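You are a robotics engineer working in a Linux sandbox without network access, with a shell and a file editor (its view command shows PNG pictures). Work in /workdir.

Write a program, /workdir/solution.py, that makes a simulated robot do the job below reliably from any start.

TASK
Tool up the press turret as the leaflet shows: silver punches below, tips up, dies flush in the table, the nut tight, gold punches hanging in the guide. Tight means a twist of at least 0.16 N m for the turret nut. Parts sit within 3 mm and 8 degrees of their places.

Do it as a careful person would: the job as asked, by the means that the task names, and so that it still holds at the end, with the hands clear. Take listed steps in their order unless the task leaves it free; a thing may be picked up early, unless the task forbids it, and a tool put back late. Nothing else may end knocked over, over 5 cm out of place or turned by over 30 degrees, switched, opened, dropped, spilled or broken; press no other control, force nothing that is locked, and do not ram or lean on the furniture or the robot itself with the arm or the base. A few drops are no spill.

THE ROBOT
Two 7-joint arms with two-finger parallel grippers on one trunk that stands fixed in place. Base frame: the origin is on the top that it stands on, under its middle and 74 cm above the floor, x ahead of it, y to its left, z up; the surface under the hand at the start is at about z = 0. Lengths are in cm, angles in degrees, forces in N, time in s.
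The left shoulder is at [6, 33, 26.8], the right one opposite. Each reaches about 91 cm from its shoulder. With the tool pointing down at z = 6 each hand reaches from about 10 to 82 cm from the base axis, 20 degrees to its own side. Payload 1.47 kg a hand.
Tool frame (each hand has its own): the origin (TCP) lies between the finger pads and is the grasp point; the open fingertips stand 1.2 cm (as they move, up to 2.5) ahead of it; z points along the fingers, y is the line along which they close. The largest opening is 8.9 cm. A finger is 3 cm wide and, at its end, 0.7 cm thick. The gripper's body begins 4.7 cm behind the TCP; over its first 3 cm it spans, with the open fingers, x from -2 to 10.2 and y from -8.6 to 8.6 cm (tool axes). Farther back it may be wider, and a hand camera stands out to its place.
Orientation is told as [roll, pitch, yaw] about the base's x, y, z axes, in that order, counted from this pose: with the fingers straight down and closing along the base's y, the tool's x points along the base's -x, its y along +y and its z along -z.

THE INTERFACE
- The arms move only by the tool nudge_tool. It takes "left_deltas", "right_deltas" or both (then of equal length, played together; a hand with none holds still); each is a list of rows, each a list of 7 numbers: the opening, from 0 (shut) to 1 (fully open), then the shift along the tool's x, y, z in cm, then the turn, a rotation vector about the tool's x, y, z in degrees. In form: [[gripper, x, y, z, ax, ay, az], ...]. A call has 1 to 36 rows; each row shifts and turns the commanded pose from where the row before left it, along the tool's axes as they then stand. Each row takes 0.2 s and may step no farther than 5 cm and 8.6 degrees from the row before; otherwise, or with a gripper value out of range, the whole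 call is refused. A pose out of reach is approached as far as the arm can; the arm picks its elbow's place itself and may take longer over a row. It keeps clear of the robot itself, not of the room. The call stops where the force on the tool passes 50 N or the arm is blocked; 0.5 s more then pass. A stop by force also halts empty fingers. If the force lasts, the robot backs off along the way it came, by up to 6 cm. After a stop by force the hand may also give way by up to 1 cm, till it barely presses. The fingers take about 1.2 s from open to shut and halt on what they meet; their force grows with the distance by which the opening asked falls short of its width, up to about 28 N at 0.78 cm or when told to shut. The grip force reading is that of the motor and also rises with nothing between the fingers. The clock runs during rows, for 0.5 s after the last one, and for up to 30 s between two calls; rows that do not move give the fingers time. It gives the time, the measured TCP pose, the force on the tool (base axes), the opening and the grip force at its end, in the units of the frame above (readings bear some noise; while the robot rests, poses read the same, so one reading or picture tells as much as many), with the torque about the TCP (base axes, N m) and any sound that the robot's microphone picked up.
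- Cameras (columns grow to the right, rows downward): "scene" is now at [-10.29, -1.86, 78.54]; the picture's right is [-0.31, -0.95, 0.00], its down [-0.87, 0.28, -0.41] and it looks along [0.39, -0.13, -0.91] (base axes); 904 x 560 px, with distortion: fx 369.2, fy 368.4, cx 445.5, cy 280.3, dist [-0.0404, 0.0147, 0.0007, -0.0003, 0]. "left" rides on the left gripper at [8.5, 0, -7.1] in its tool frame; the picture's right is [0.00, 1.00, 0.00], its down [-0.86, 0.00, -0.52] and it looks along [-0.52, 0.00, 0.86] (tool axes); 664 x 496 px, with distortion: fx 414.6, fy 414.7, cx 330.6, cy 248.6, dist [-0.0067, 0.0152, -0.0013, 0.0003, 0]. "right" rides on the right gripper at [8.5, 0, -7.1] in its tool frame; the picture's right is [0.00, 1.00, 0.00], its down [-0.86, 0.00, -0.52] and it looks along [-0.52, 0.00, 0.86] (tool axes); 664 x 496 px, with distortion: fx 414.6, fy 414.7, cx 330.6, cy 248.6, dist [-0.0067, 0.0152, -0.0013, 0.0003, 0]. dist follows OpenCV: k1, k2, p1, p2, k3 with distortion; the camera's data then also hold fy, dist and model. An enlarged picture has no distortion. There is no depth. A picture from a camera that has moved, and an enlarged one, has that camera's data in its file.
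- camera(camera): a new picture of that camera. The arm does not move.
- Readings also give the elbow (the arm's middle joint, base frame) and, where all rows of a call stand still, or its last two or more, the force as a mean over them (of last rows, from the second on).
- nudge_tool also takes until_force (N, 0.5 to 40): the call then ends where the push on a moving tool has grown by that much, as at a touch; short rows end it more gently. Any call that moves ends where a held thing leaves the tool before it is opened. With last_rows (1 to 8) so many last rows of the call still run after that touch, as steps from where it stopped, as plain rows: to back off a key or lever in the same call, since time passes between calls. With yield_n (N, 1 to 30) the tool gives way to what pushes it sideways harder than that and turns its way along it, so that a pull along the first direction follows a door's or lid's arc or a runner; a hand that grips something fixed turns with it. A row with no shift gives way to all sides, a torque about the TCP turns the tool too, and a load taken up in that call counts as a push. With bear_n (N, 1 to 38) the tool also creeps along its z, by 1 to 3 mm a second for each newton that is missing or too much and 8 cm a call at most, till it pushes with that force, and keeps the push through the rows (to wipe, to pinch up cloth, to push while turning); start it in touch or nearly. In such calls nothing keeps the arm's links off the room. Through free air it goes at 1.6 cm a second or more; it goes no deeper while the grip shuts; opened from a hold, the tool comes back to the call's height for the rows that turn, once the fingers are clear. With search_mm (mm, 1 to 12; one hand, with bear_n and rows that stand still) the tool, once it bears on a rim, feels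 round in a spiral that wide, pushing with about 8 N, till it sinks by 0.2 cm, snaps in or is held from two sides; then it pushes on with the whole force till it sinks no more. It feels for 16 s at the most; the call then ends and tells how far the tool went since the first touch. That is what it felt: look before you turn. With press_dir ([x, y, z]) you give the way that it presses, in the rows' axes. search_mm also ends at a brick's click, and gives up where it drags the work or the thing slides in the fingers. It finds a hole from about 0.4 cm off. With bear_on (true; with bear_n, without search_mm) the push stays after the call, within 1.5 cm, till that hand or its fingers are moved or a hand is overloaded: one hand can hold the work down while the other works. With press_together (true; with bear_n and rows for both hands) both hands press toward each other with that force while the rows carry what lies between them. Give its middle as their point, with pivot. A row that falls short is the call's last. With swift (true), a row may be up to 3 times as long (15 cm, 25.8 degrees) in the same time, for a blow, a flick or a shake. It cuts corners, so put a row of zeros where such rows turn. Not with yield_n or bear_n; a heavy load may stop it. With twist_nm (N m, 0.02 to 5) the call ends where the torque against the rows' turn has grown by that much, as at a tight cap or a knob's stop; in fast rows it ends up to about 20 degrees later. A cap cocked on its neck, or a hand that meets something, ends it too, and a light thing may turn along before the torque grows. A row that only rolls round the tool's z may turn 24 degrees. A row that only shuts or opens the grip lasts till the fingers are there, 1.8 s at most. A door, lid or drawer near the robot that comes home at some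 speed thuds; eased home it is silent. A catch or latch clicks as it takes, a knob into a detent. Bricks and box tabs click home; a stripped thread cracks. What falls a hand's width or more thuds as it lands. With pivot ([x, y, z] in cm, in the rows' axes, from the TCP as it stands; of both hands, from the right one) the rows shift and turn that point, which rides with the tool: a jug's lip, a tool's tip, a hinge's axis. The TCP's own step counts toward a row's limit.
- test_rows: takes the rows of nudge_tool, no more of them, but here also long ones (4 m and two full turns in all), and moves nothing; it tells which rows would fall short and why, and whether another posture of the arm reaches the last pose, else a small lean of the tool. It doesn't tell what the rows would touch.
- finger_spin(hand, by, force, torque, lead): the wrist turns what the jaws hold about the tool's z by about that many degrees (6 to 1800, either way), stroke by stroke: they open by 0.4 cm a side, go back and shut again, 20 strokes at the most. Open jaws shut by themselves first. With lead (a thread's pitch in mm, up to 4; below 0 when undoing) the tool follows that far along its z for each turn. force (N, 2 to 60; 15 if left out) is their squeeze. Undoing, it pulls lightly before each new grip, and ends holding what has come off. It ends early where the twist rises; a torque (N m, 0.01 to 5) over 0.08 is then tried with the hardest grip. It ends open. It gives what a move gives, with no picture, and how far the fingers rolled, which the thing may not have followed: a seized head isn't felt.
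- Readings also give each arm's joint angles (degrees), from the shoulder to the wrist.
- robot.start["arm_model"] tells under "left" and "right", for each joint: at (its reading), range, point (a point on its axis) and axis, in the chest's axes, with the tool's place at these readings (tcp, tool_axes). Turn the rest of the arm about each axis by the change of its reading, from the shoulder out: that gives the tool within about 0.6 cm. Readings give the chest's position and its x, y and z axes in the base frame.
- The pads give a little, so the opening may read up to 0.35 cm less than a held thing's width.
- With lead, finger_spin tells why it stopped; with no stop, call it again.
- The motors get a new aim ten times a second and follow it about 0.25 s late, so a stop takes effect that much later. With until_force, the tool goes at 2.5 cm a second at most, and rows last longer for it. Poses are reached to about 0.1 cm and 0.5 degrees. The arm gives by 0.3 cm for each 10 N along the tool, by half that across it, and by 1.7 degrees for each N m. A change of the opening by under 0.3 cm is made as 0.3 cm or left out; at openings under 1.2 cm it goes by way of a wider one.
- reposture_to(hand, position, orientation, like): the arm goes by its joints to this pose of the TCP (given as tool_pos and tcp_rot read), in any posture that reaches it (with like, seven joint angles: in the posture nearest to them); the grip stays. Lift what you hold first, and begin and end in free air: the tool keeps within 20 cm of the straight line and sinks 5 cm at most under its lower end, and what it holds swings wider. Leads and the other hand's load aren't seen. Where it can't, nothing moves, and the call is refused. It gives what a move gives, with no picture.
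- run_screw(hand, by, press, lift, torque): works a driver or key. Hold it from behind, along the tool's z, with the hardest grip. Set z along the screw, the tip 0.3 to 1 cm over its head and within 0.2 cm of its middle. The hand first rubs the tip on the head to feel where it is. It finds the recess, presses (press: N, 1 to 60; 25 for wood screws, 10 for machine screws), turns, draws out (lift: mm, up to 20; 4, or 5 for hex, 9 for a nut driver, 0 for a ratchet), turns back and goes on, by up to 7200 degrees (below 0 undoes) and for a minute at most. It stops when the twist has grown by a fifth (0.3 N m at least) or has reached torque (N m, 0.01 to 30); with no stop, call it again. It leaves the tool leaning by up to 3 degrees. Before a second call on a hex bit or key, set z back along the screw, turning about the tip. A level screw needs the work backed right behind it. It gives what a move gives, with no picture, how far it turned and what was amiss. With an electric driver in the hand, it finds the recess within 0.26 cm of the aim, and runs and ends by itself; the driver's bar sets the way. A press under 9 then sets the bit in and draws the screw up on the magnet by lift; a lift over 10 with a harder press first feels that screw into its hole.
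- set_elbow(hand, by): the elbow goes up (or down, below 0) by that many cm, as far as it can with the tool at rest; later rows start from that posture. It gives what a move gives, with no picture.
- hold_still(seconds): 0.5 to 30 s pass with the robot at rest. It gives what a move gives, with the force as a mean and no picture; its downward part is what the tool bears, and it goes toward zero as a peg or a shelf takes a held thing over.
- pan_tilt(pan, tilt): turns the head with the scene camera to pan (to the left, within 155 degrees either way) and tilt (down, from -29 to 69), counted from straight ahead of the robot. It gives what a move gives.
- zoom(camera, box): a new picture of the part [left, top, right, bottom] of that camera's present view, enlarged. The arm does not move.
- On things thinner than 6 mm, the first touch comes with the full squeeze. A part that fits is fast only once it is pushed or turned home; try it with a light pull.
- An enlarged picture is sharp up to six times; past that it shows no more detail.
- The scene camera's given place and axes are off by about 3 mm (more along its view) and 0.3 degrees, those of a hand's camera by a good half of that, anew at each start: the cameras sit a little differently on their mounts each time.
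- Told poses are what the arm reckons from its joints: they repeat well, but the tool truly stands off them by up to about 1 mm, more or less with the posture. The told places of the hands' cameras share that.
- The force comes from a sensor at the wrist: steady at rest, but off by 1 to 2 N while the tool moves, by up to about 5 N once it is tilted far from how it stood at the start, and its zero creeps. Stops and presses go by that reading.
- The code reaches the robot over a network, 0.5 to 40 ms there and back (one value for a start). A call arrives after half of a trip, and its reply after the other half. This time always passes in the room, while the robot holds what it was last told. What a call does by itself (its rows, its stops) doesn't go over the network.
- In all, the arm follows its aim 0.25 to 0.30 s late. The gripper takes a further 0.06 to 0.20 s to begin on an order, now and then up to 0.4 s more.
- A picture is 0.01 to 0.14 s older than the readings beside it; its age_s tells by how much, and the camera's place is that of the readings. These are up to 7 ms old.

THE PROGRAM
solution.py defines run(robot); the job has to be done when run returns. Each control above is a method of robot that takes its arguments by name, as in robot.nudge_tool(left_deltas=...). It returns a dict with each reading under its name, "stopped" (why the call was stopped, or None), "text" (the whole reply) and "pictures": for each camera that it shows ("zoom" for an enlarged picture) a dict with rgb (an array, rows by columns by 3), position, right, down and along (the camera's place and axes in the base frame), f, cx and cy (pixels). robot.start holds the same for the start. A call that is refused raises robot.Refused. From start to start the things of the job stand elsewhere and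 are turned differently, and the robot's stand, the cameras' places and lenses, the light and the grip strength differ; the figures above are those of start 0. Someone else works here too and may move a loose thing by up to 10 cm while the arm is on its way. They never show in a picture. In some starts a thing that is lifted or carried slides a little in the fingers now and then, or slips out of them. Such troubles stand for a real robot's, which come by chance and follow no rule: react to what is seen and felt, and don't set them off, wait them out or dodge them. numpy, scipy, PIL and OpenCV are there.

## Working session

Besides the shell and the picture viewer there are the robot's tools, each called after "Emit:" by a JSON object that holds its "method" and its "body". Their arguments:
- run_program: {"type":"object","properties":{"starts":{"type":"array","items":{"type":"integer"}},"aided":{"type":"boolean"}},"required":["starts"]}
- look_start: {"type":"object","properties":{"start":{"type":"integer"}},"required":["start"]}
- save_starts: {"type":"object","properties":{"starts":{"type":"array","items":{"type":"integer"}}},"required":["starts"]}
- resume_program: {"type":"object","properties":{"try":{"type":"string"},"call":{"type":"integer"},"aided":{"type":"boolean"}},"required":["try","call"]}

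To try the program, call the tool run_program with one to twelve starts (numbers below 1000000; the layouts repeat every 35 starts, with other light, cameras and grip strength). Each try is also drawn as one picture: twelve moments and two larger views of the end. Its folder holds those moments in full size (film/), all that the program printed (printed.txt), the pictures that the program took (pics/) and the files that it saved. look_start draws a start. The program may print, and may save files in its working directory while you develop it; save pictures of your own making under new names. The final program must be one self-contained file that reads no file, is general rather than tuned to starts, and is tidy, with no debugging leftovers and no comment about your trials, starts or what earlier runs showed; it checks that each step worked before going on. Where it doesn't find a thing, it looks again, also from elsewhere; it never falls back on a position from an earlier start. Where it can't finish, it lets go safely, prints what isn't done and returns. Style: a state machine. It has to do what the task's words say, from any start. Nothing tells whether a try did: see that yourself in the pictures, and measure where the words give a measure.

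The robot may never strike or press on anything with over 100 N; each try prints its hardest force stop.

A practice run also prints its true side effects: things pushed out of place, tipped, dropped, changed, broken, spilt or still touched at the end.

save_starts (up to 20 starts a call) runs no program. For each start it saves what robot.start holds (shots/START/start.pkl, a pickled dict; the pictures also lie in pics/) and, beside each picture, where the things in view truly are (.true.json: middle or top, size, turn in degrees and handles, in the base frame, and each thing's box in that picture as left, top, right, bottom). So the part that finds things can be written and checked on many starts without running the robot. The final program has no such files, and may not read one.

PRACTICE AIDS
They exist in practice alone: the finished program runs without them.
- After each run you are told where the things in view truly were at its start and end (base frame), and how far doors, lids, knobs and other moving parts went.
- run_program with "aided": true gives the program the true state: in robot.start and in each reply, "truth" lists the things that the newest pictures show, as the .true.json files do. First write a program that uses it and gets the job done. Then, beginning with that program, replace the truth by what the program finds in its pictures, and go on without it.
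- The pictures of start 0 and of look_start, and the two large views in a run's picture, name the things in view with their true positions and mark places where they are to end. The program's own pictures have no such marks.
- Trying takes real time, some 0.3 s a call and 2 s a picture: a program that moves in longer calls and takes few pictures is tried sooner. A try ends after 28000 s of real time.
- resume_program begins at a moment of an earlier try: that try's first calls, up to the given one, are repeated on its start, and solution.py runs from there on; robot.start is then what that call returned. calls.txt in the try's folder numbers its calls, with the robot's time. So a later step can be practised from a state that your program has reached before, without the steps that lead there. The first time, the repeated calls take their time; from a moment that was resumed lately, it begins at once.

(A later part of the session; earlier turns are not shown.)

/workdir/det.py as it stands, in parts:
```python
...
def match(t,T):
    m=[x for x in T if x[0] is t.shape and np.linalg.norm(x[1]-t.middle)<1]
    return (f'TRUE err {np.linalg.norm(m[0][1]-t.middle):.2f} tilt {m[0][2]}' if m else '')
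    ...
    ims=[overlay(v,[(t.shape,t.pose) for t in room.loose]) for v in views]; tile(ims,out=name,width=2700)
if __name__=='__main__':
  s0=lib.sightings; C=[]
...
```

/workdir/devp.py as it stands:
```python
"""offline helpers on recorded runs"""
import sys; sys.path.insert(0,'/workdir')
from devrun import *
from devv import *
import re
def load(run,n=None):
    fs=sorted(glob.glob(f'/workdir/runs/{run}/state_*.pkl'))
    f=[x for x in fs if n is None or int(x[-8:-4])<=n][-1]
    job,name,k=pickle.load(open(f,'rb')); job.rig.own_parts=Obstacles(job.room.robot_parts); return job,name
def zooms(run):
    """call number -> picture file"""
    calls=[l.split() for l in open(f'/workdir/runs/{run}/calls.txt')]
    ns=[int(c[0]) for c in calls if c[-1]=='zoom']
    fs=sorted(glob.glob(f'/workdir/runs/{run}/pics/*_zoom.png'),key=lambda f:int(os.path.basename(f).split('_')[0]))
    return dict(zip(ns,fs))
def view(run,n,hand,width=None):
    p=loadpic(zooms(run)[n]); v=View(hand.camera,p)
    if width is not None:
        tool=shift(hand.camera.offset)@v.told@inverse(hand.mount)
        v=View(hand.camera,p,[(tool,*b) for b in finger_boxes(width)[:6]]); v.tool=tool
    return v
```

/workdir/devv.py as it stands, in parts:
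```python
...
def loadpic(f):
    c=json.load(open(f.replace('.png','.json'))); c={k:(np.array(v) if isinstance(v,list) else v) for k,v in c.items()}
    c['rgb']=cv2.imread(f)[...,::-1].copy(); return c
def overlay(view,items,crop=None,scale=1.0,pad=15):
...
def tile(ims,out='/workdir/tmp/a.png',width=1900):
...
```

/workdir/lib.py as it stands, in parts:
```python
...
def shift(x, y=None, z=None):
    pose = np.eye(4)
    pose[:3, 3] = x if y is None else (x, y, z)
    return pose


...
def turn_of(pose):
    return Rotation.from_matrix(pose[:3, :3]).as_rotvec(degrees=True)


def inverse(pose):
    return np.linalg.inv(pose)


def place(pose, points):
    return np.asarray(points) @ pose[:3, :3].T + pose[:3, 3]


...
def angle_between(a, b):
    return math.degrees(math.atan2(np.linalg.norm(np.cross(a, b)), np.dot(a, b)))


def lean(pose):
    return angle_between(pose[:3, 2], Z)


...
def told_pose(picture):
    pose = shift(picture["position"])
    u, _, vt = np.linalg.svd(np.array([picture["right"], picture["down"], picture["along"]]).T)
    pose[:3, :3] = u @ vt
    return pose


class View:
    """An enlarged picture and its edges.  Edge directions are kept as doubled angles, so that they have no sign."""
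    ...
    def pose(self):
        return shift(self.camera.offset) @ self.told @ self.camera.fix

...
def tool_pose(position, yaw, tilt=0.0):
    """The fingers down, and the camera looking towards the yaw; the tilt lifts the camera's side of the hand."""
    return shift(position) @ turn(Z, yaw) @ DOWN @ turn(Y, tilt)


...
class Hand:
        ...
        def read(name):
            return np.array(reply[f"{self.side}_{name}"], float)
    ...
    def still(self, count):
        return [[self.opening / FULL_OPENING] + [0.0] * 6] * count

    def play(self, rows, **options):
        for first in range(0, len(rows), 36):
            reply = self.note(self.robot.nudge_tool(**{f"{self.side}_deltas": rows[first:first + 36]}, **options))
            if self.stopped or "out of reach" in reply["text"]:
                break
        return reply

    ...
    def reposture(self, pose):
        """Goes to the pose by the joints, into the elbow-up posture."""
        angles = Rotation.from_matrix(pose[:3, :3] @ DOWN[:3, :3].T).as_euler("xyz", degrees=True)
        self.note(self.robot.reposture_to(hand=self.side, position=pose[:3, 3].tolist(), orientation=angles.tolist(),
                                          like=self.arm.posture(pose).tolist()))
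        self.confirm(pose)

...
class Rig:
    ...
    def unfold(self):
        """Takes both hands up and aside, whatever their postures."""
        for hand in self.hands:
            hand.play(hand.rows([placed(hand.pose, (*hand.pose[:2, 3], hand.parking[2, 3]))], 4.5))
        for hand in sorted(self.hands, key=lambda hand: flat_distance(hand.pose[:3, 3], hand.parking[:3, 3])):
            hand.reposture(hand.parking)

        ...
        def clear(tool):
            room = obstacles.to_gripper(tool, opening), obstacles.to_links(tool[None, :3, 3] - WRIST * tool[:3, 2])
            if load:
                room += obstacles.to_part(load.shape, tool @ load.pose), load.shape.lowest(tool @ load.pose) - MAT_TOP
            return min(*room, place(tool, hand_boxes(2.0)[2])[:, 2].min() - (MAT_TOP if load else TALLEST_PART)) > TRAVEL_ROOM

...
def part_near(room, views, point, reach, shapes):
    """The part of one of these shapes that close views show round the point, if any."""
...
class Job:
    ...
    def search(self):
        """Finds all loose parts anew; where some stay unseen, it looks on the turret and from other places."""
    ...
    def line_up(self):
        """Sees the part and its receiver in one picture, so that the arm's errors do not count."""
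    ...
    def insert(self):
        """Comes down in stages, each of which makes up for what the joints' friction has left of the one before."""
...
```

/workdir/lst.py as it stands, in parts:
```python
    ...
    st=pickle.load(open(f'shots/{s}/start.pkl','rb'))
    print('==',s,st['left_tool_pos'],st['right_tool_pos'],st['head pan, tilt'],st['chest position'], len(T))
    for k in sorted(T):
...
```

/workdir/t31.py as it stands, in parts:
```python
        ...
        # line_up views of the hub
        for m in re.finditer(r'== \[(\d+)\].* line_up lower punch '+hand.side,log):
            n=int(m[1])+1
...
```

```bash
cd /workdir && sed -n '848,880p' runs/023_start59/log.txt | cut -c1-165; python3 - <<'E'
from devp import *
z=zooms('023_start59'); ims=[]
for n in (1151,1154,1157):
    job,name=load('023_start59',n); h=job.hand
    v=view('023_start59',n+1,h,h.width)
    print(n,name,h.pose[:3,3],v.tool[:3,3],'held',job.held.pose[:3,3],turn_of(job.held.pose))
    j2,_=load('023_start59',n+1)
    ims.append(overlay(v,[(UPPER,h.pose@job.held.pose,(255,0,255)),(UPPER,h.pose@j2.held.pose)]))
tile(ims,width=2100)
E
```

```text
      grip [1148] at [ 27.55 -35.24   8.97] err  F [-0.3 -1.9  0. ] T [ 0.3  -0.03  0.06] w 1.89 
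== [1149] t=2343 real=4116 carry upper punch right
== [1151] t=2350 real=4122 line_up upper punch right
      TRUTH [1152] upper punch [29.4, -14.2, 20.8] tilt 1 yaw 98.0
      fit in_fingers upper punch: [ 29.41 -14.18  17.46] lean 0.7 yaw -16.4 score 0.58/0.65 moved [ 0.14 -0.09  0.07] [-0.48  0.45 -0.  ]
      fit best_fit upper punch: [ 29.58 -14.25  17.3 ] lean 0.7 yaw -16.4 score 0.62/0.65 moved [ 0.04 -0.08  0.2 ] [-1.24 -1.67  0.02]
      fit best_fit upper punch: [ 29.66 -14.27  17.36] lean 1.3 yaw -16.4 score 0.64/0.59 moved [-0.01 -0.06 -0.14] [-0.43  1.09 -0.03]
      fit best_fit upper punch: [ 29.52 -14.23  17.36] lean 0.8 yaw -16.4 score 0.62/0.69 moved [ 0.17 -0.11  0.06] [-1.22 -1.56  0.03]
      fit best_fit upper punch: [ 29.75 -14.3   17.31] lean 1.8 yaw -16.4 score 0.64/0.59 moved [-0.1  -0.03  0.02] [-0.57  0.58 -0.03]
      fit best_fit upper punch: [ 29.98 -14.36  17.28] lean 3.4 yaw -16.5 score 0.57/0.41 moved [-0.38  0.05  0.05] [ 0.09  2.75 -0.07]
      fit best_fit upper punch: [ 29.7  -14.28  17.24] lean 0.9 yaw -16.4 score 0.61/0.62 moved [-0.03 -0.05  0.34] [-1.38 -2.29  0.02]
== [1152] t=2350 real=4123 carry upper punch right
== [1154] t=2358 real=4131 line_up upper punch right
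      TRUTH [1155] upper punch [29.6, -14.3, 20.8] tilt 2 yaw -82.0
      fit in_fingers upper punch: [ 29.41 -14.24  17.2 ] lean 0.6 yaw 164.2 score 0.50/0.42 moved [ 0.14 -0.02 -0.07] [ 0.21  0.57 -0.  ]
      fit best_fit upper punch: [ 29.83 -14.36  17.38] lean 1.8 yaw 164.3 score 0.63/0.60 moved [0.06 0.   0.11] [0.08 0.2  0.  ]
      fit best_fit upper punch: [ 29.9  -14.38  17.42] lean 2.0 yaw 164.3 score 0.63/0.62 moved [-0.07  0.03 -0.06] [ 0.02 -0.04  0.  ]
      fit best_fit upper punch: [ 29.75 -14.34  17.34] lean 1.3 yaw 164.3 score 0.61/0.55 moved [ 0.16 -0.02  0.27] [ 0.2   0.63 -0.  ]
      fit best_fit upper punch: [ 29.65 -14.31  17.33] lean 0.5 yaw 164.2 score 0.61/0.56 moved [ 0.3  -0.07  0.04] [-0.64 -2.4   0.01]
      fit best_fit upper punch: [ 29.75 -14.34  17.38] lean 1.0 yaw 164.2 score 0.62/0.54 moved [ 0.21 -0.04 -0.12] [-0.78 -2.93  0.01]
      fit best_fit upper punch: [ 29.55 -14.28  17.29] lean 0.2 yaw 164.2 score 0.57/0.51 moved [ 0.39 -0.09  0.19] [-0.5  -1.89  0.01]
== [1155] t=2358 real=4132 carry upper punch right
== [1157] t=2366 real=4139 line_up upper punch right
      fit in_fingers upper punch: [ 29.27 -14.11  17.49] lean 0.8 yaw -16.0 score 0.48/0.52 moved [ 0.17 -0.04  0.09] [0.11 0.58 0.  ]
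      fit best_fit upper punch: [ 29.53 -14.18  17.31] lean 0.1 yaw -16.0 score 0.60/0.72 moved [ 0.15 -0.04  0.11] [-0.65 -2.17 -0.  ]
      fit best_fit upper punch: [ 29.7  -14.23  17.31] lean 1.5 yaw -16.1 score 0.61/0.62 moved [0.   0.01 0.01] [ 0.06  0.29 -0.  ]
      fit best_fit upper punch: [ 29.77 -14.25  17.27] lean 1.9 yaw -16.1 score 0.61/0.60 moved [-0.11  0.04  0.17] [-0.03 -0.07 -0.  ]
      fit best_fit upper punch: [ 29.49 -14.17  17.36] lean 0.1 yaw -16.0 score 0.60/0.74 moved [ 0.3  -0.08 -0.04] [-0.66 -2.18 -0.  ]
      fit best_fit upper punch: [ 29.6  -14.2   17.25] lean 0.2 yaw -16.0 score 0.59/0.67 moved [ 0.02 -0.01  0.24] [-0.66 -2.31 -0.01]
      fit best_fit upper punch: [ 29.55 -14.19  17.35] lean 0.5 yaw -16.1 score 0.61/0.65 moved [ 0.05 -0.01 -0.14] [0.3  1.22 0.  ]
== [1158] t=2366 real=4140 carry upper punch right
== [1160] t=2374 real=4147 line_up upper punch right
      TRUTH [1161] upper punch [29.6, -14.3, 21.0] tilt 2 yaw -82.0
1151 line_up [ 29.29 -14.1   25.56] [ 29.29 -14.07  25.57] held [0.06 0.   8.17] [   0.37 -179.81   -0.  ]
1154 line_up [ 29.55 -14.23  25.53] [ 29.78 -14.31  25.5 ] held [-0.47 -0.06  8.25] [ -0.39 178.58   1.11]
1157 line_up [ 29.2  -14.15  25.51] [ 29.23 -14.13  25.54] held [ 0.17 -0.08  8.12] [   0.37 -179.38   -1.17]
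```

View /workdir/tmp/a.png

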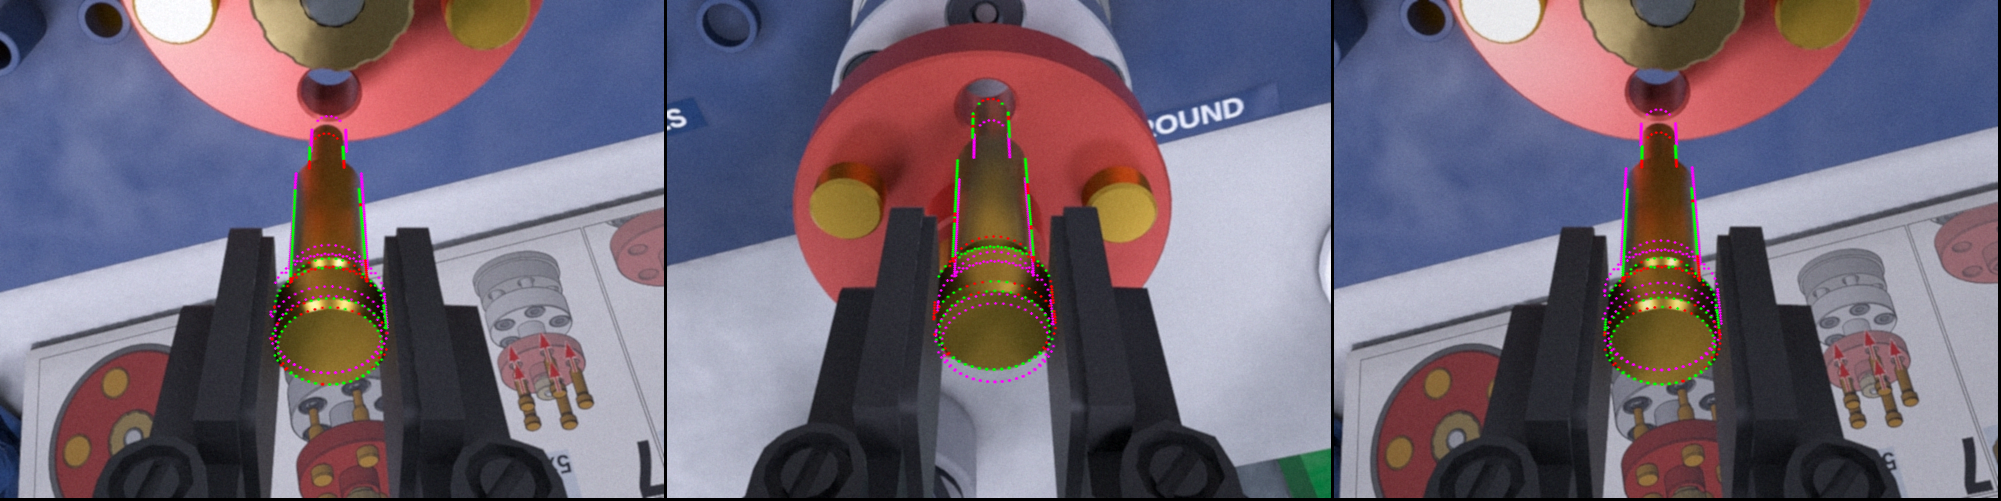

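```bash
cd /workdir && cat > t37.py <<'E'
from devp import *
import json
for run in ('023_start40','023_start48','023_start49','023_start59'):
    z=zooms(run); out=[]
    for f in sorted(glob.glob(f'/workdir/runs/{run}/state_*.pkl')):
        job,name,n=pickle.load(open(f,'rb'))
        if name in ('line_up','sight','check') and n+1 in z:
            h=job.hand; c=json.load(open(z[n+1].replace('.png','.json'))); c={k:np.array(v) if isinstance(v,list) else v for k,v in c.items()}
            tool=shift(h.camera.offset)@told_pose(c)@inverse(h.mount)
            d=np.linalg.norm(tool[:3,3]-h.pose[:3,3]); a=np.linalg.norm(turn_of(inverse(h.pose)@tool))
            out.append((name,d,a))
    for nm in ('sight','line_up','check'):
        D=np.array([o[1:] for o in out if o[0]==nm]); print(run,nm,len(D),'pos',np.sort(D[:,0])[::-1][:6].round(2),'median',np.median(D[:,0]).round(3),'ang',np.sort(D[:,1])[::-1][:4].round(2))
print(c.keys())
E
python3 t37.py; cat devh.py | head -50
```

```text
023_start40 sight 20 pos [0.26 0.24 0.23 0.22 0.18 0.17] median 0.109 ang [0.14 0.14 0.14 0.11]
023_start40 line_up 18 pos [0.26 0.26 0.21 0.21 0.14 0.13] median 0.103 ang [0.16 0.14 0.13 0.13]
023_start40 check 18 pos [0.3  0.25 0.23 0.21 0.14 0.12] median 0.091 ang [0.17 0.15 0.15 0.14]
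023_start48 sight 20 pos [0.19 0.17 0.13 0.13 0.13 0.13] median 0.107 ang [0.17 0.14 0.14 0.13]
023_start48 line_up 17 pos [0.15 0.14 0.13 0.12 0.12 0.12] median 0.11 ang [0.14 0.14 0.14 0.13]
023_start48 check 17 pos [0.18 0.16 0.12 0.12 0.11 0.11] median 0.105 ang [0.13 0.12 0.12 0.1 ]
023_start49 sight 20 pos [0.24 0.21 0.21 0.2  0.15 0.14] median 0.134 ang [0.23 0.23 0.22 0.21]
023_start49 line_up 19 pos [0.25 0.22 0.19 0.15 0.14 0.14] median 0.127 ang [0.21 0.19 0.19 0.18]
023_start49 check 18 pos [0.27 0.23 0.22 0.16 0.15 0.14] median 0.119 ang [0.24 0.21 0.2  0.19]
023_start59 sight 28 pos [0.25 0.24 0.23 0.23 0.22 0.22] median 0.141 ang [0.26 0.25 0.23 0.23]
023_start59 line_up 26 pos [0.25 0.24 0.23 0.22 0.22 0.21] median 0.126 ang [0.25 0.23 0.22 0.2 ]
023_start59 check 18 pos [0.24 0.24 0.23 0.22 0.18 0.16] median 0.142 ang [0.27 0.26 0.23 0.22]
dict_keys(['position', 'right', 'down', 'along', 'f', 'cx', 'cy', 'age_s'])
"""dev hooks: logging of fits / calls, pickling"""
import sys; sys.path.insert(0,'/workdir')
import lib, pickle, time, numpy as np
np.set_printoptions(precision=2,suppress=True,linewidth=200)
class Counted:
    def __init__(s,robot,n=0): s.r=robot; s.n=n; s.clock=0; s.Refused=robot.Refused; s.start=robot.start; s.verbose=False
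    def __getattr__(s,k):
        if k.startswith('__') or k=='r': raise AttributeError(k)
        f=getattr(s.r,k)
        def g(**a):
            r=f(**a); s.n+=1; s.clock=r.get('clock',s.clock)
            if k=='test_rows' and 'fall short' in r['text']: print(f'   [{s.n}] test:',r['text'][:300])
            if k!='test_rows':
                odd=[l for l in r['text'].split('\n') if any(w in l for w in ('reach','stopped','sound','heard','thud','click','rolled','search','went'))]
                if odd: print(f'   [{s.n}] {k}:',odd)
            if s.verbose: print(r['text'])
            if r.get('truth') and r.get('pictures'): s.news(r['truth'])
            return r
        return g
    def news(s,truth):
        known=s.__dict__.setdefault('known',[])
        for t in (truth['things'] if isinstance(truth,dict) else truth):
            c=t.get('centre')
            if c is None or not any(w in t['name'] for w in ('punch','die','nut','hub')): continue
            if not any(n==t['name'] and np.linalg.norm(np.subtract(c,p))<0.15 for n,p in known):
                known.append((t['name'],c)); print(f"      TRUTH [{s.n}] {t['name']} {c} tilt {t.get('tilt')} yaw {t.get('yaw')}")
    def __getstate__(s): return dict(n=s.n,clock=s.clock)
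    def __setstate__(s,d): s.__dict__.update(d)
def pack(v):
    import cv2
    return dict(cam=v.camera.name,png=cv2.imencode('.png',v.rgb)[1],told=v.told,f=v.f,centre=v.centre,depth=v.depth)
def unpack(d,cams):
    import cv2
    t=d['told']; v=lib.View(cams[d['cam']],dict(rgb=cv2.imdecode(d['png'],1),position=t[:3,3],right=t[:3,0],down=t[:3,1],along=t[:3,2],f=d['f'],cx=d['centre'][0],cy=d['centre'][1]))
    v.depth=d['depth']; return v
def log_fits():
    f0=lib.fit
    def f(shape,pose,views,*a,**k):
        r=f0(shape,pose,views,*a,**k)
        print(f'      fit {shape.name}: {r.pose[:3,3]} lean {lib.lean(r.pose):.1f} yaw {lib.heading(r.pose[:3,0]):.1f} score {r.score:.2f} moved {r.pose[:3,3]-pose[:3,3]}')
        return r
    lib.fit=f
def quiet():
    sys.stdout=open('log.txt','w',buffering=1)

def _by_name(s):
    for k,v in vars(lib).items():
        if v is s: return (_get,(k,))
def _get(k): return getattr(lib,k)
lib.Shape.__reduce__=_by_name
```

```bash
cd /workdir && cat > t37.py <<'E'
from devp import *
import json
for run in ('023_start49',):
    z=zooms(run); out=[]
    for f in sorted(glob.glob(f'/workdir/runs/{run}/state_*.pkl'))[:75]:
        job,name,n=pickle.load(open(f,'rb'))
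        if name in ('line_up','sight','check') and n+1 in z:
            h=job.hand; c=json.load(open(z[n+1].replace('.png','.json'))); c={k:np.array(v) if isinstance(v,list) else v for k,v in c.items()}
            tool=shift(h.camera.offset)@told_pose(c)@inverse(h.mount)
            E=inverse(h.pose)@tool
            print(n,name,h.side,'tool',E[:3,3],turn_of(E),'base',tool[:3,3]-h.pose[:3,3],'age',c['age_s'])
print(c)
E
python3 t37.py | head -32
```

```text
107 sight left tool [ 0.1  -0.04 -0.07] [-0.15 -0.07  0.03] base [0.1  0.07 0.03] age 0.089
115 line_up left tool [ 0.   -0.02  0.02] [-0.05  0.   -0.07] base [ 0.   -0.02 -0.02] age 0.09
118 line_up left tool [ 0.02 -0.04 -0.01] [-0.    0.01 -0.05] base [-0.02 -0.04  0.  ] age 0.098
125 check left tool [0.02 0.02 0.03] [-0.04 -0.    0.01] base [-0.    0.02 -0.03] age 0.093
131 sight right tool [-0.17 -0.08  0.09] [-0.18 -0.08  0.04] base [-0.13  0.16 -0.01] age 0.084
138 line_up right tool [ 0.05 -0.12 -0.08] [ 0.08 -0.15  0.03] base [-0.14 -0.01  0.06] age 0.114
145 check right tool [ 0.07 -0.1  -0.01] [ 0.01 -0.14  0.02] base [-0.12 -0.01 -0.02] age 0.095
151 sight left tool [ 0.12 -0.01 -0.07] [-0.16 -0.08  0.06] base [0.12 0.08 0.01] age 0.112
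159 line_up left tool [ 0.06 -0.09 -0.02] [-0.16  0.06 -0.  ] base [ 0.09 -0.06 -0.01] age 0.095
166 check left tool [ 0.05 -0.08  0.03] [-0.12  0.04  0.03] base [ 0.08 -0.03 -0.05] age 0.091
174 sight right tool [ 0.03 -0.1  -0.05] [ 0.01 -0.1  -0.02] base [-0.11 -0.01  0.03] age 0.111
181 line_up right tool [-0.07 -0.21 -0.  ] [-0.07 -0.13  0.01] base [-0.21  0.08  0.03] age 0.087
188 check right tool [-0.09 -0.2   0.01] [-0.14 -0.19 -0.01] base [-0.21  0.05  0.03] age 0.102
191 sight right tool [-0.19 -0.14  0.05] [-0.16 -0.12  0.05] base [-0.19  0.15 -0.04] age 0.117
217 sight left tool [ 0.04 -0.01 -0.04] [0.06 0.03 0.05] base [ 0.01 -0.01  0.06] age 0.097
224 line_up left tool [ 0.08 -0.1  -0.05] [-0.14 -0.03  0.09] base [ 0.13  0.04 -0.01] age 0.121
231 check left tool [ 0.11 -0.08 -0.03] [-0.16 -0.09  0.06] base [ 0.12  0.02 -0.05] age 0.114
234 sight left tool [ 0.11 -0.05 -0.04] [-0.14 -0.05  0.07] base [0.12 0.03 0.03] age 0.115
241 line_up left tool [ 0.03 -0.08  0.01] [-0.15  0.06 -0.02] base [ 0.08 -0.02 -0.02] age 0.119
249 check left tool [ 0.08 -0.09 -0.01] [-0.15  0.06  0.01] base [ 0.09 -0.07 -0.  ] age 0.115
252 sight left tool [ 0.07 -0.07  0.01] [-0.16 -0.01  0.05] base [ 0.1  -0.01 -0.02] age 0.089
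260 line_up left tool [-0.02 -0.01 -0.01] [-0.04  0.    0.02] base [ 0.02 -0.    0.01] age 0.111
267 check left tool [ 0.02 -0.01 -0.02] [-0.04  0.06 -0.03] base [-0.02 -0.01  0.02] age 0.106
270 sight left tool [-0.01  0.01  0.  ] [ 0.01 -0.    0.06] base [ 0.01  0.01 -0.  ] age 0.097
277 line_up left tool [ 0.06  0.03 -0.01] [ 0.03 -0.06  0.03] base [-0.02  0.06  0.01] age 0.118
284 check left tool [ 0.03  0.04 -0.03] [ 0.04 -0.09  0.04] base [0.   0.05 0.03] age 0.111
287 sight left tool [ 0.02 -0.01 -0.02] [-0.02 -0.    0.02] base [-0.02 -0.01  0.02] age 0.101
{'position': array([23.93,  5.05, 16.59]), 'right': array([-0.11,  0.99,  0.  ]), 'down': array([0.8 , 0.08, 0.6 ]), 'along': array([ 0.59,  0.07, -0.8 ]), 'f': 1370.6, 'cx': 330.5, 'cy': 355.9, 'age_s': 0.101}
```

```bash
cd /workdir && cat > t38.py <<'E'
from devp import *
import json
for run,hy in (('023_start49',-13),('023_start40',-13),('023_start59',-13),('023_start48',17)):
    z=zooms(run); out=[]
    log=open(f'/workdir/runs/{run}/log.txt').read()
    for f in sorted(glob.glob(f'/workdir/runs/{run}/state_*.pkl')):
        job,name,n=pickle.load(open(f,'rb'))
        if name=='line_up' and n+1 in z:
            m=re.search(rf'== \[{n}\][^\n]*line_up[^=]*?fit line_up [a-z ]+: \[([^\]]*)\]',log)
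            if not m: continue
            p=np.array(m.group(1).split(),float)
            h=job.hand; c=json.load(open(z[n+1].replace('.png','.json'))); c={k:np.array(v) if isinstance(v,list) else v for k,v in c.items()}
            tool=shift(h.camera.offset)@told_pose(c)@inverse(h.mount)
            q=place(h.pose@inverse(tool),p)
            out.append((h.side=='left',*(p[:2]-(25.5,hy)),*(q[:2]-(25.5,hy))))
    out=np.array(out)
    for s in (0,1):
        o=out[out[:,0]==s][:,1:]
        if len(o)>1: print(run,'left' if s else 'right',len(o),'told mean',o[:,:2].mean(0),'sd',o[:,:2].std(0),'| reading mean',o[:,2:].mean(0),'sd',o[:,2:].std(0))
E
python3 t38.py
```

```text
023_start49 right 3 told mean [-0.11  0.  ] sd [0.01 0.02] | reading mean [-0.   -0.02] sd [0.09 0.02]
023_start49 left 12 told mean [-0.13  0.  ] sd [0.05 0.04] | reading mean [-0.19  0.01] sd [0.06 0.06]
023_start40 right 4 told mean [-0.11 -0.08] sd [0.04 0.04] | reading mean [-0.07  0.09] sd [0.13 0.07]
023_start40 left 11 told mean [-0.11 -0.06] sd [0.08 0.06] | reading mean [-0.09 -0.11] sd [0.09 0.07]
023_start59 right 5 told mean [0.17 0.01] sd [0.01 0.04] | reading mean [-0.03  0.02] sd [0.07 0.09]
023_start59 left 11 told mean [0.13 0.02] sd [0.05 0.05] | reading mean [0.15 0.08] sd [0.08 0.06]
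023_start48 right 4 told mean [0.05 0.  ] sd [0.06 0.04] | reading mean [ 0.02 -0.02] sd [0.09 0.08]
023_start48 left 10 told mean [0.06 0.07] sd [0.05 0.06] | reading mean [0.05 0.15] sd [0.1  0.07]
```

```bash
cd /workdir && python3 - <<'E'
from devp import *
np.set_printoptions(precision=3)
for run in ('023_start49','023_start40','023_start59','023_start48'):
    job,_=load(run,60)
    for h in job.rig.hands: print(run,h.side,h.mount[:3,3],turn_of(h.mount),'fix',h.camera.fix[:3,3],turn_of(h.camera.fix),'off',h.camera.offset)
E
cat > solution.py <<'E'
import sys; sys.path.insert(0,'/workdir')
from lib import *
np.set_printoptions(precision=2,suppress=True,linewidth=200)
def run(robot):
    rig=Rig(robot); rig.unfold()
    h=rig.hands[1]
    for p,yaw in (((30,-13,30),200),((30,-13,30),20),((40,-30,30),100)):
        h.reposture(tool_pose(np.array(p,float),yaw)); h.play(h.still(3))
        def d(pic): 
            t=told_pose(pic)@inverse(h.mount); return t[:3,3]-h.pose[:3,3],turn_of(inverse(h.pose)@t)
        r=robot.zoom(camera='right',box=[100.,100.,400.,324.]); print('zoom',d(r['pictures']['zoom']),r.get('right_tool_pos'),h.pose[:3,3])
        r=robot.camera(camera='right'); print('camera',d(r['pictures']['right']),r.get('right_tool_pos'))
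        r=robot.hold_still(seconds=2); print('hold',r['right_tool_pos'],r['right_tcp_rot'])
        r=robot.zoom(camera='right',box=[100.,100.,400.,324.]); print('zoom',d(r['pictures']['zoom']))
    print(list(r))
E
```

```text
023_start49 left [ 8.44  0.04 -7.04] [-24.328 -24.436  87.521] fix [ 0.056  0.129 -0.355] [-0.045 -0.169  0.002] off [-0.198 -0.02  -0.   ]
023_start49 right [ 8.598  0.07  -7.035] [-24.296 -24.344  87.53 ] fix [-0.01  -0.029 -0.4  ] [ 0.086 -0.072 -0.09 ] off [0. 0. 0.]
023_start40 left [ 8.52  0.06 -7.04] [-24.346 -24.421  87.653] fix [ 0.058 -0.055 -0.278] [-0.256 -0.004  0.098] off [-0.035 -0.127 -0.   ]
023_start40 right [ 8.63 -0.05 -6.99] [-24.308 -24.402  87.616] fix [-0.024 -0.174 -0.112] [-0.258 -0.283  0.135] off [0. 0. 0.]
023_start59 left [ 8.52 -0.07 -7.08] [-24.454 -24.506  87.504] fix [-0.268 -0.012 -0.056] [-0.126 -0.07  -0.201] off [ 0.12   0.078 -0.   ]
023_start59 right [ 8.398 -0.013 -6.995] [-24.412 -24.472  87.581] fix [ 0.018 -0.049 -0.409] [-0.03   0.09   0.035] off [0. 0. 0.]
023_start48 left [ 8.5  -0.07 -7.07] [-24.361 -24.418  87.516] fix [ 0.025 -0.01   0.038] [-0.051  0.06  -0.058] off [0.027 0.088 0.   ]
023_start48 right [ 8.43  0.06 -7.02] [-24.376 -24.405  87.598] fix [ 0.164 -0.033 -0.188] [ 0.126 -0.055 -0.081] off [0. 0. 0.]
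```

Emit:
{"method": "run_program", "body": {"starts": [49], "aided": true}}

```text
start 49: the program ran to its end; ended at 32 s after 22 calls; force stops 0; side effects: none; picture: runs/024_start49/film.png
truly, at the start (base frame, cm): die table middle [37.4, -26.5, 4.4], turned -90.0 degrees; punch guide middle [37.4, -40.2, 2.6], turned -90.0 degrees; lower punch middle [33.9, 1.0, 4.2], turned -22.0 degrees; turret die middle [42.9, 0.8, 1.7], turned -101.0 degrees; upper punch middle [26.9, -3.4, 4.2], turned 140.0 degrees; lower punch middle [22.8, -1.2, 4.2], turned -95.0 degrees; turret die middle [23.5, 9.3, 1.7], turned 147.0 degrees; upper punch middle [23.2, -30.2, 4.2], turned 67.0 degrees; lower punch middle [46.6, 18.1, 0.8], turned -92.0 degrees; turret die middle [41.0, 7.4, 1.7], turned -150.0 degrees; upper punch middle [22.9, -36.1, 4.2], turned 130.0 degrees; lower punch middle [25.4, 3.0, 4.2], turned -106.0 degrees; turret die middle [33.1, 6.1, 1.7], turned -105.0 degrees; upper punch middle [23.7, -25.7, 4.2], turned 84.0 degrees; lower punch middle [31.4, 20.5, 4.2], turned 106.0 degrees; turret die middle [44.0, -6.4, 1.3], turned -100.0 degrees
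truly, at the end (base frame, cm): die table middle [37.4, -26.5, 4.4], turned -90.0 degrees; punch guide middle [37.4, -40.2, 2.6], turned -90.0 degrees; lower punch middle [33.9, 1.0, 4.2], turned -22.0 degrees; turret die middle [42.9, 0.8, 1.7], turned -101.0 degrees; upper punch middle [26.9, -3.4, 4.2], turned 140.0 degrees; lower punch middle [22.8, -1.2, 4.2], turned -95.0 degrees; turret die middle [23.5, 9.3, 1.7], turned 147.0 degrees; upper punch middle [23.2, -30.2, 4.2], turned 67.0 degrees; lower punch middle [46.6, 18.1, 0.8], turned -92.0 degrees; turret die middle [41.0, 7.4, 1.7], turned -150.0 degrees; upper punch middle [22.9, -36.1, 4.2], turned 130.0 degrees; lower punch middle [25.4, 3.0, 4.2], turned -106.0 degrees; turret die middle [33.1, 6.1, 1.7], turned -105.0 degrees; upper punch middle [23.7, -25.7, 4.2], turned 84.0 degrees; lower punch middle [31.4, 20.5, 4.2], turned 106.0 degrees; turret die middle [44.0, -6.4, 1.3], turned -100.0 degrees
zoom (array([-0.22,  0.1 ,  0.01]), array([-0.09, -0.21,  0.01])) None [ 30.   -12.98  29.98]
camera (array([-0.22,  0.1 ,  0.01]), array([-0.08, -0.21,  0.02])) None
hold [30.01, -12.98, 29.98] [0.0, 0.0, -160.3]
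zoom (array([-0.22,  0.11,  0.01]), array([-0.08, -0.21,  0.01]))
zoom (array([ 0.01,  0.04, -0.02]), array([ 0.01, -0.05, -0.01])) None [ 30.   -12.99  29.93]
camera (array([ 0.01,  0.04, -0.02]), array([ 0.01, -0.05, -0.01])) None
hold [30.0, -12.99, 29.93] [0.1, 0.1, 19.9]
zoom (array([ 0.01,  0.04, -0.02]), array([ 0.01, -0.05, -0.  ]))
zoom (array([-0.05,  0.18, -0.07]), array([-0.09, -0.  ,  0.05])) None [ 40.   -29.96  30.01]
camera (array([-0.05,  0.18, -0.07]), array([-0.09, -0.  ,  0.05])) None
hold [40.0, -29.96, 30.01] [0.1, -0.3, 99.9]
zoom (array([-0.05,  0.18, -0.07]), array([-0.09, -0.  ,  0.05]))
['stopped', 'text', '2.21 times; it has an f, cx and cy of its own', 'truth', 'pictures']
```

```bash
cd /workdir && cat > t39.py <<'E'
"""re-run the examine calls of recorded runs, print the best candidates with scores"""
from devp import *
import json
def examines(run):
    z=zooms(run); zs=sorted(z)
    calls={int(l.split()[0]):l.split()[-1] for l in open(f'/workdir/runs/{run}/calls.txt')}
    log=open(f'/workdir/runs/{run}/log.txt').read().split('\n'); n=0; out=[]
    big=[]
    for k in zs:
        c=json.load(open(z[k].replace('.png','.json')))
        big.append((k,c))
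    for l in log:
        m=re.match(r'== \[(\d+)\]',l)
        if m: n=int(m.group(1)); last=n
        m=re.match(r'\s+examine \[([^\]]*)\] -> (.*)',l)
        if m:
            p=np.array(m.group(1).split(),float); ks=[]
            for k,c in big:
                if k<=last: continue
                d=p-np.array(c['position']); dist=np.linalg.norm(d)
                if abs(dist-36)<1 and angle_between(d,np.array(c['along']))<1.5: ks.append(k)
                elif ks: break
                if len(ks)==3: break
            if ks: last=ks[-1]; out.append((n,p,ks,m.group(2)))
    return out
def which_hand(job,run,k):
    return None
if __name__=='__main__':
  for run in sys.argv[1:]:
    z=zooms(run)
    for n,p,ks,res in examines(run):
        job,_=load(run,n); room=job.room; room.loose=[]
        views=[]
        for k in ks:
            pic=loadpic(z[k]); side=os.path.basename(z[k])
            views.append(pic)
        cams=[]
        for k in ks:
            js=[x for x in open(f'/workdir/runs/{run}/calls.txt') if int(x.split()[0])==k]
        print(run,n,p,ks,res[:60])
E
python3 t39.py 023_start59 | head -8; ls runs/023_start59/pics | sed -n '1,12p'; sed -n '88,92p' runs/023_start59/calls.txt; cat runs/023_start59/pics/$(ls runs/023_start59/pics | sed -n '100p' | sed 's/png/json/')
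```

```text
023_start59 45 [44.11 18.63  1.41] [88, 91, 94] ('die', array([44.1 , 18.68,  1.43]), 26)
023_start59 45 [47.43  4.87  0.91] [97, 100, 103] ('lower punch', array([47.68,  4.88,  0.7 ]), 95)
023_start59 183 [43.71 18.68  1.55] [222, 225, 228] ('die', array([43.76, 18.68,  1.45]), 46)
023_start59 183 [47.5   4.99  1.04] [231, 234, 237] ('lower punch', array([47.72,  4.96,  0.73]), 93)
023_start59 238 [43.7  18.67  1.57] [278, 281, 284] ('die', array([43.74, 18.67,  1.46]), 46)
023_start59 238 [47.81  5.04  0.79] [287, 290, 293] ('lower punch', array([47.73,  5.03,  0.67]), 93)
023_start59 294 [ 24.67 -30.27   4.11] [335, 338, 341] ('upper punch', array([ 24.6 , -30.29,   4.22]), 1)
023_start59 294 [ 25.14 -35.58   1.62] [344, 347, 350] None
000_left.json
000_left.png
000_right.json
000_right.png
000_scene.json
000_scene.png
007_zoom.json
007_zoom.png
008_zoom.json
008_zoom.png
013_zoom.json
013_zoom.png
88 137.8 s zoom
89 138.2 s test_rows
90 144.5 s nudge_tool
91 144.7 s zoom
92 145.2 s test_rows
{"position": [44.47, 18.6, 15.97], "right": [0.0006, 1.0, -0.0032], "down": [0.9715, -0.0013, -0.2371], "along": [-0.2371, -0.003, -0.9715], "f": 622.8, "cx": 327.5, "cy": 129.3, "age_s": 0.083}
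```

```bash
cd /workdir && cat > t40.py <<'E'
from t39 import *
def getviews(job,run,ks):
    z=zooms(run); return [[View(h.camera,loadpic(z[k])) for k in ks] for h in job.rig.hands]
if __name__=='__main__':
  fits=[]
  l0=lib.likeness
  def lk(shape,seen):
    r=l0(shape,seen); fits.append((r,seen)); return r
  lib.likeness=lk
  for run in sys.argv[1:]:
    for n,p,ks,res in examines(run):
        job,_=load(run,max(n,110) if n==45 else n); room=job.room; room.loose=[]; room.fitted=[]
        out=[]
        for shape in (DIE,LOWER):
            best=None
            for views in getviews(job,run,ks)[:1] if p[1]>-13 else getviews(job,run,ks)[1:]:
                fits.clear(); th=lib.part_near(room,views,p,2.4,[shape])
                if th:
                    r,s=next(f for f in fits if f[1].pose is th.pose)
                    out.append(f'{shape.name[:5]} {th.middle} lean {lean(th.pose):.0f} L {r:.2f} s {s.score:.2f} c {s.core:.2f}')
        print(run[4:],n,ks[0],res[:9],'|',' | '.join(out),flush=True)
E
(timeout 560 python3 t40.py 023_start59 > tmp/a.txt 2>&1 &); timeout 560 python3 t40.py 023_start40 023_start48 023_start49 022_start1 022_start13 022_start4 > tmp/b.txt 2>&1; sleep 20; cat tmp/a.txt tmp/b.txt | grep -v -E '\| $' | cut -c1-190
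```

```text
start59 45 88 ('die', a | die [44.36 19.16  1.33] lean 6 L 0.46 s 0.42 c 0.50
start59 45 97 ('lower p | die [46.83  5.46  2.04] lean 91 L 0.53 s 0.47 c 0.66 | lower [47.98  5.39  1.72] lean 110 L 0.49 s 0.44 c 0.54
start59 183 222 ('die', a | die [43.76 18.68  1.45] lean 46 L 0.77 s 0.81 c 0.74
start59 183 231 ('lower p | die [46.36  4.14  1.51] lean 70 L 0.51 s 0.45 c 0.58 | lower [47.72  4.96  0.73] lean 93 L 0.56 s 0.54 c 0.59
start59 238 278 ('die', a | die [43.74 18.67  1.46] lean 46 L 0.78 s 0.81 c 0.76
start59 238 287 ('lower p | die [45.63  4.84  1.56] lean 69 L 0.45 s 0.47 c 0.44 | lower [47.73  5.03  0.67] lean 93 L 0.53 s 0.50 c 0.57
start59 294 335 ('upper p | die [ 25.28 -31.46   1.93] lean 95 L 0.44 s 0.38 c 0.52
start59 294 362 ('die', a | die [ 18.62 -11.05   2.19] lean 74 L 0.54 s 0.52 c 0.57
start59 294 371 None | die [ 45.36 -52.14   1.49] lean 89 L 0.43 s 0.38 c 0.48
start59 397 402 ('lower p | die [46.9   5.51  1.77] lean 88 L 0.51 s 0.45 c 0.63 | lower [47.8   5.53  0.9 ] lean 92 L 0.47 s 0.41 c 0.55
start59 416 427 ('lower p | lower [21.5  14.37  1.74] lean 91 L 0.54 s 0.51 c 0.57
start59 663 722 ('die', a | die [ 18.45 -21.72   1.85] lean 73 L 0.69 s 0.70 c 0.68 | lower [ 18.97 -22.08   3.18] lean 135 L 0.49 s 0.49 c 0.48
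start59 730 738 ('die', a | die [ 18.49 -19.7    1.97] lean 73 L 0.69 s 0.70 c 0.68 | lower [ 19.08 -21.09   3.53] lean 136 L 0.46 s 0.50 c 0.43
start59 865 952 ('die', a | die [43.71 19.17  1.78] lean 60 L 0.45 s 0.50 c 0.40
start59 971 981 ('die', a | die [39.16 11.08  1.68] lean 1 L 0.87 s 0.86 c 0.88
start40 45 88 ('lower p | lower [35.23 14.52  4.35] lean 1 L 0.43 s 0.53 c 0.35
start40 45 100 ('lower p | lower [23.49 20.16  4.1 ] lean 0 L 0.68 s 0.72 c 0.64
start40 45 116 ('die', a | die [43.83 -1.15  1.34] lean 26 L 0.77 s 0.77 c 0.76
start40 45 125 ('die', a | die [43.82 19.74  1.27] lean 26 L 0.76 s 0.76 c 0.76
start40 45 134 ('die', a | die [ 45.12 -10.55   1.24] lean 91 L 0.68 s 0.69 c 0.67
start40 334 344 ('die', a | die [38.84 16.93  2.  ] lean 89 L 0.72 s 0.77 c 0.68
start40 357 368 ('die', a | die [38.75 17.09  1.75] lean 1 L 0.85 s 0.83 c 0.86
start48 45 93 ('die', a | die [45.43 35.65  1.11] lean 89 L 0.79 s 0.83 c 0.75
start48 45 121 ('die', a | die [45.43 43.54  1.19] lean 89 L 0.74 s 0.74 c 0.74
start48 311 322 ('die', a | die [39.11  4.9   1.94] lean 89 L 0.73 s 0.81 c 0.66
start48 335 345 ('die', a | die [39.13 35.14  1.61] lean 2 L 0.87 s 0.85 c 0.89
start48 377 387 ('die', a | die [39.   35.81  1.62] lean 0 L 0.92 s 0.89 c 0.94
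start49 45 88 ('die', a | die [43.68 -6.41  2.08] lean 26 L 0.80 s 0.82 c 0.79
start49 45 97 ('lower p | die [45.6  18.17  1.99] lean 89 L 0.60 s 0.54 c 0.66 | lower [46.47 18.19  1.97] lean 112 L 0.60 s 0.56 c 0.64
start49 196 206 ('lower p | die [37.65 17.26  1.76] lean 90 L 0.61 s 0.54 c 0.68 | lower [38.57 17.01  1.7 ] lean 94 L 0.61 s 0.57 c 0.65
start49 328 338 ('die', a | die [38.93 -1.04  1.79] lean 1 L 0.86 s 0.86 c 0.86
start1 45 88 ('die', a | die [43.78 -8.3   1.94] lean 26 L 0.58 s 0.62 c 0.54
start1 45 97 ('die', a | die [ 43.73 -13.61   1.71] lean 29 L 0.86 s 0.85 c 0.86
start1 137 146 ('lower p | lower [38.67 14.03  4.79] lean 0 L 0.54 s 0.63 c 0.47
start1 231 270 ('die', a | die [ 43.9  -13.64   1.35] lean 28 L 0.56 s 0.61 c 0.51
start1 231 279 ('die', a | die [43.62 -8.39  1.76] lean 32 L 0.79 s 0.83 c 0.76
start1 352 361 ('die', a | die [38.51  2.18  2.24] lean 0 L 0.62 s 0.62 c 0.62
start1 413 422 ('die', a | die [38.94  2.42  2.1 ] lean 0 L 0.92 s 0.91 c 0.93
start1 453 462 ('die', a | die [38.94 -0.81  2.09] lean 0 L 0.92 s 0.91 c 0.93
start1 490 495 None | die [ 34.98 -39.26   2.66] lean 96 L 0.44 s 0.38 c 0.62
start1 680 786 None | die [ 28.67 -28.49   2.63] lean 2 L 0.43 s 0.44 c 0.41
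start1 1475 1519 None | die [ 26.86 -28.27   2.02] lean 72 L 0.42 s 0.44 c 0.41
start1 1736 1775 None | die [ 28.66 -28.55   2.62] lean 4 L 0.45 s 0.43 c 0.47
start1 1736 1834 None | die [ 26.86 -28.27   1.99] lean 72 L 0.43 s 0.44 c 0.43
```

```bash
cd /workdir && cat > t41.py <<'E'
from t40 import *
ims=[]
for run,n,k0,shape,hs in (('023_start59',663,722,DIE,1),('023_start59',294,362,DIE,0),('023_start49',45,97,LOWER,0)):
    n,p,ks,res=next(e for e in examines(run) if e[2][0]==k0)
    job,_=load(run,max(n,110)); room=job.room; room.loose=[]; room.fitted=[]
    views=getviews(job,run,ks)[hs]
    th=lib.part_near(room,views,p,2.4,[shape])
    ims+=[overlay(v,[(shape,th.pose)],crop=True,pad=70) for v in views]
tile(ims,width=1500)
E
python3 t41.py
```

```text
(no output)
```

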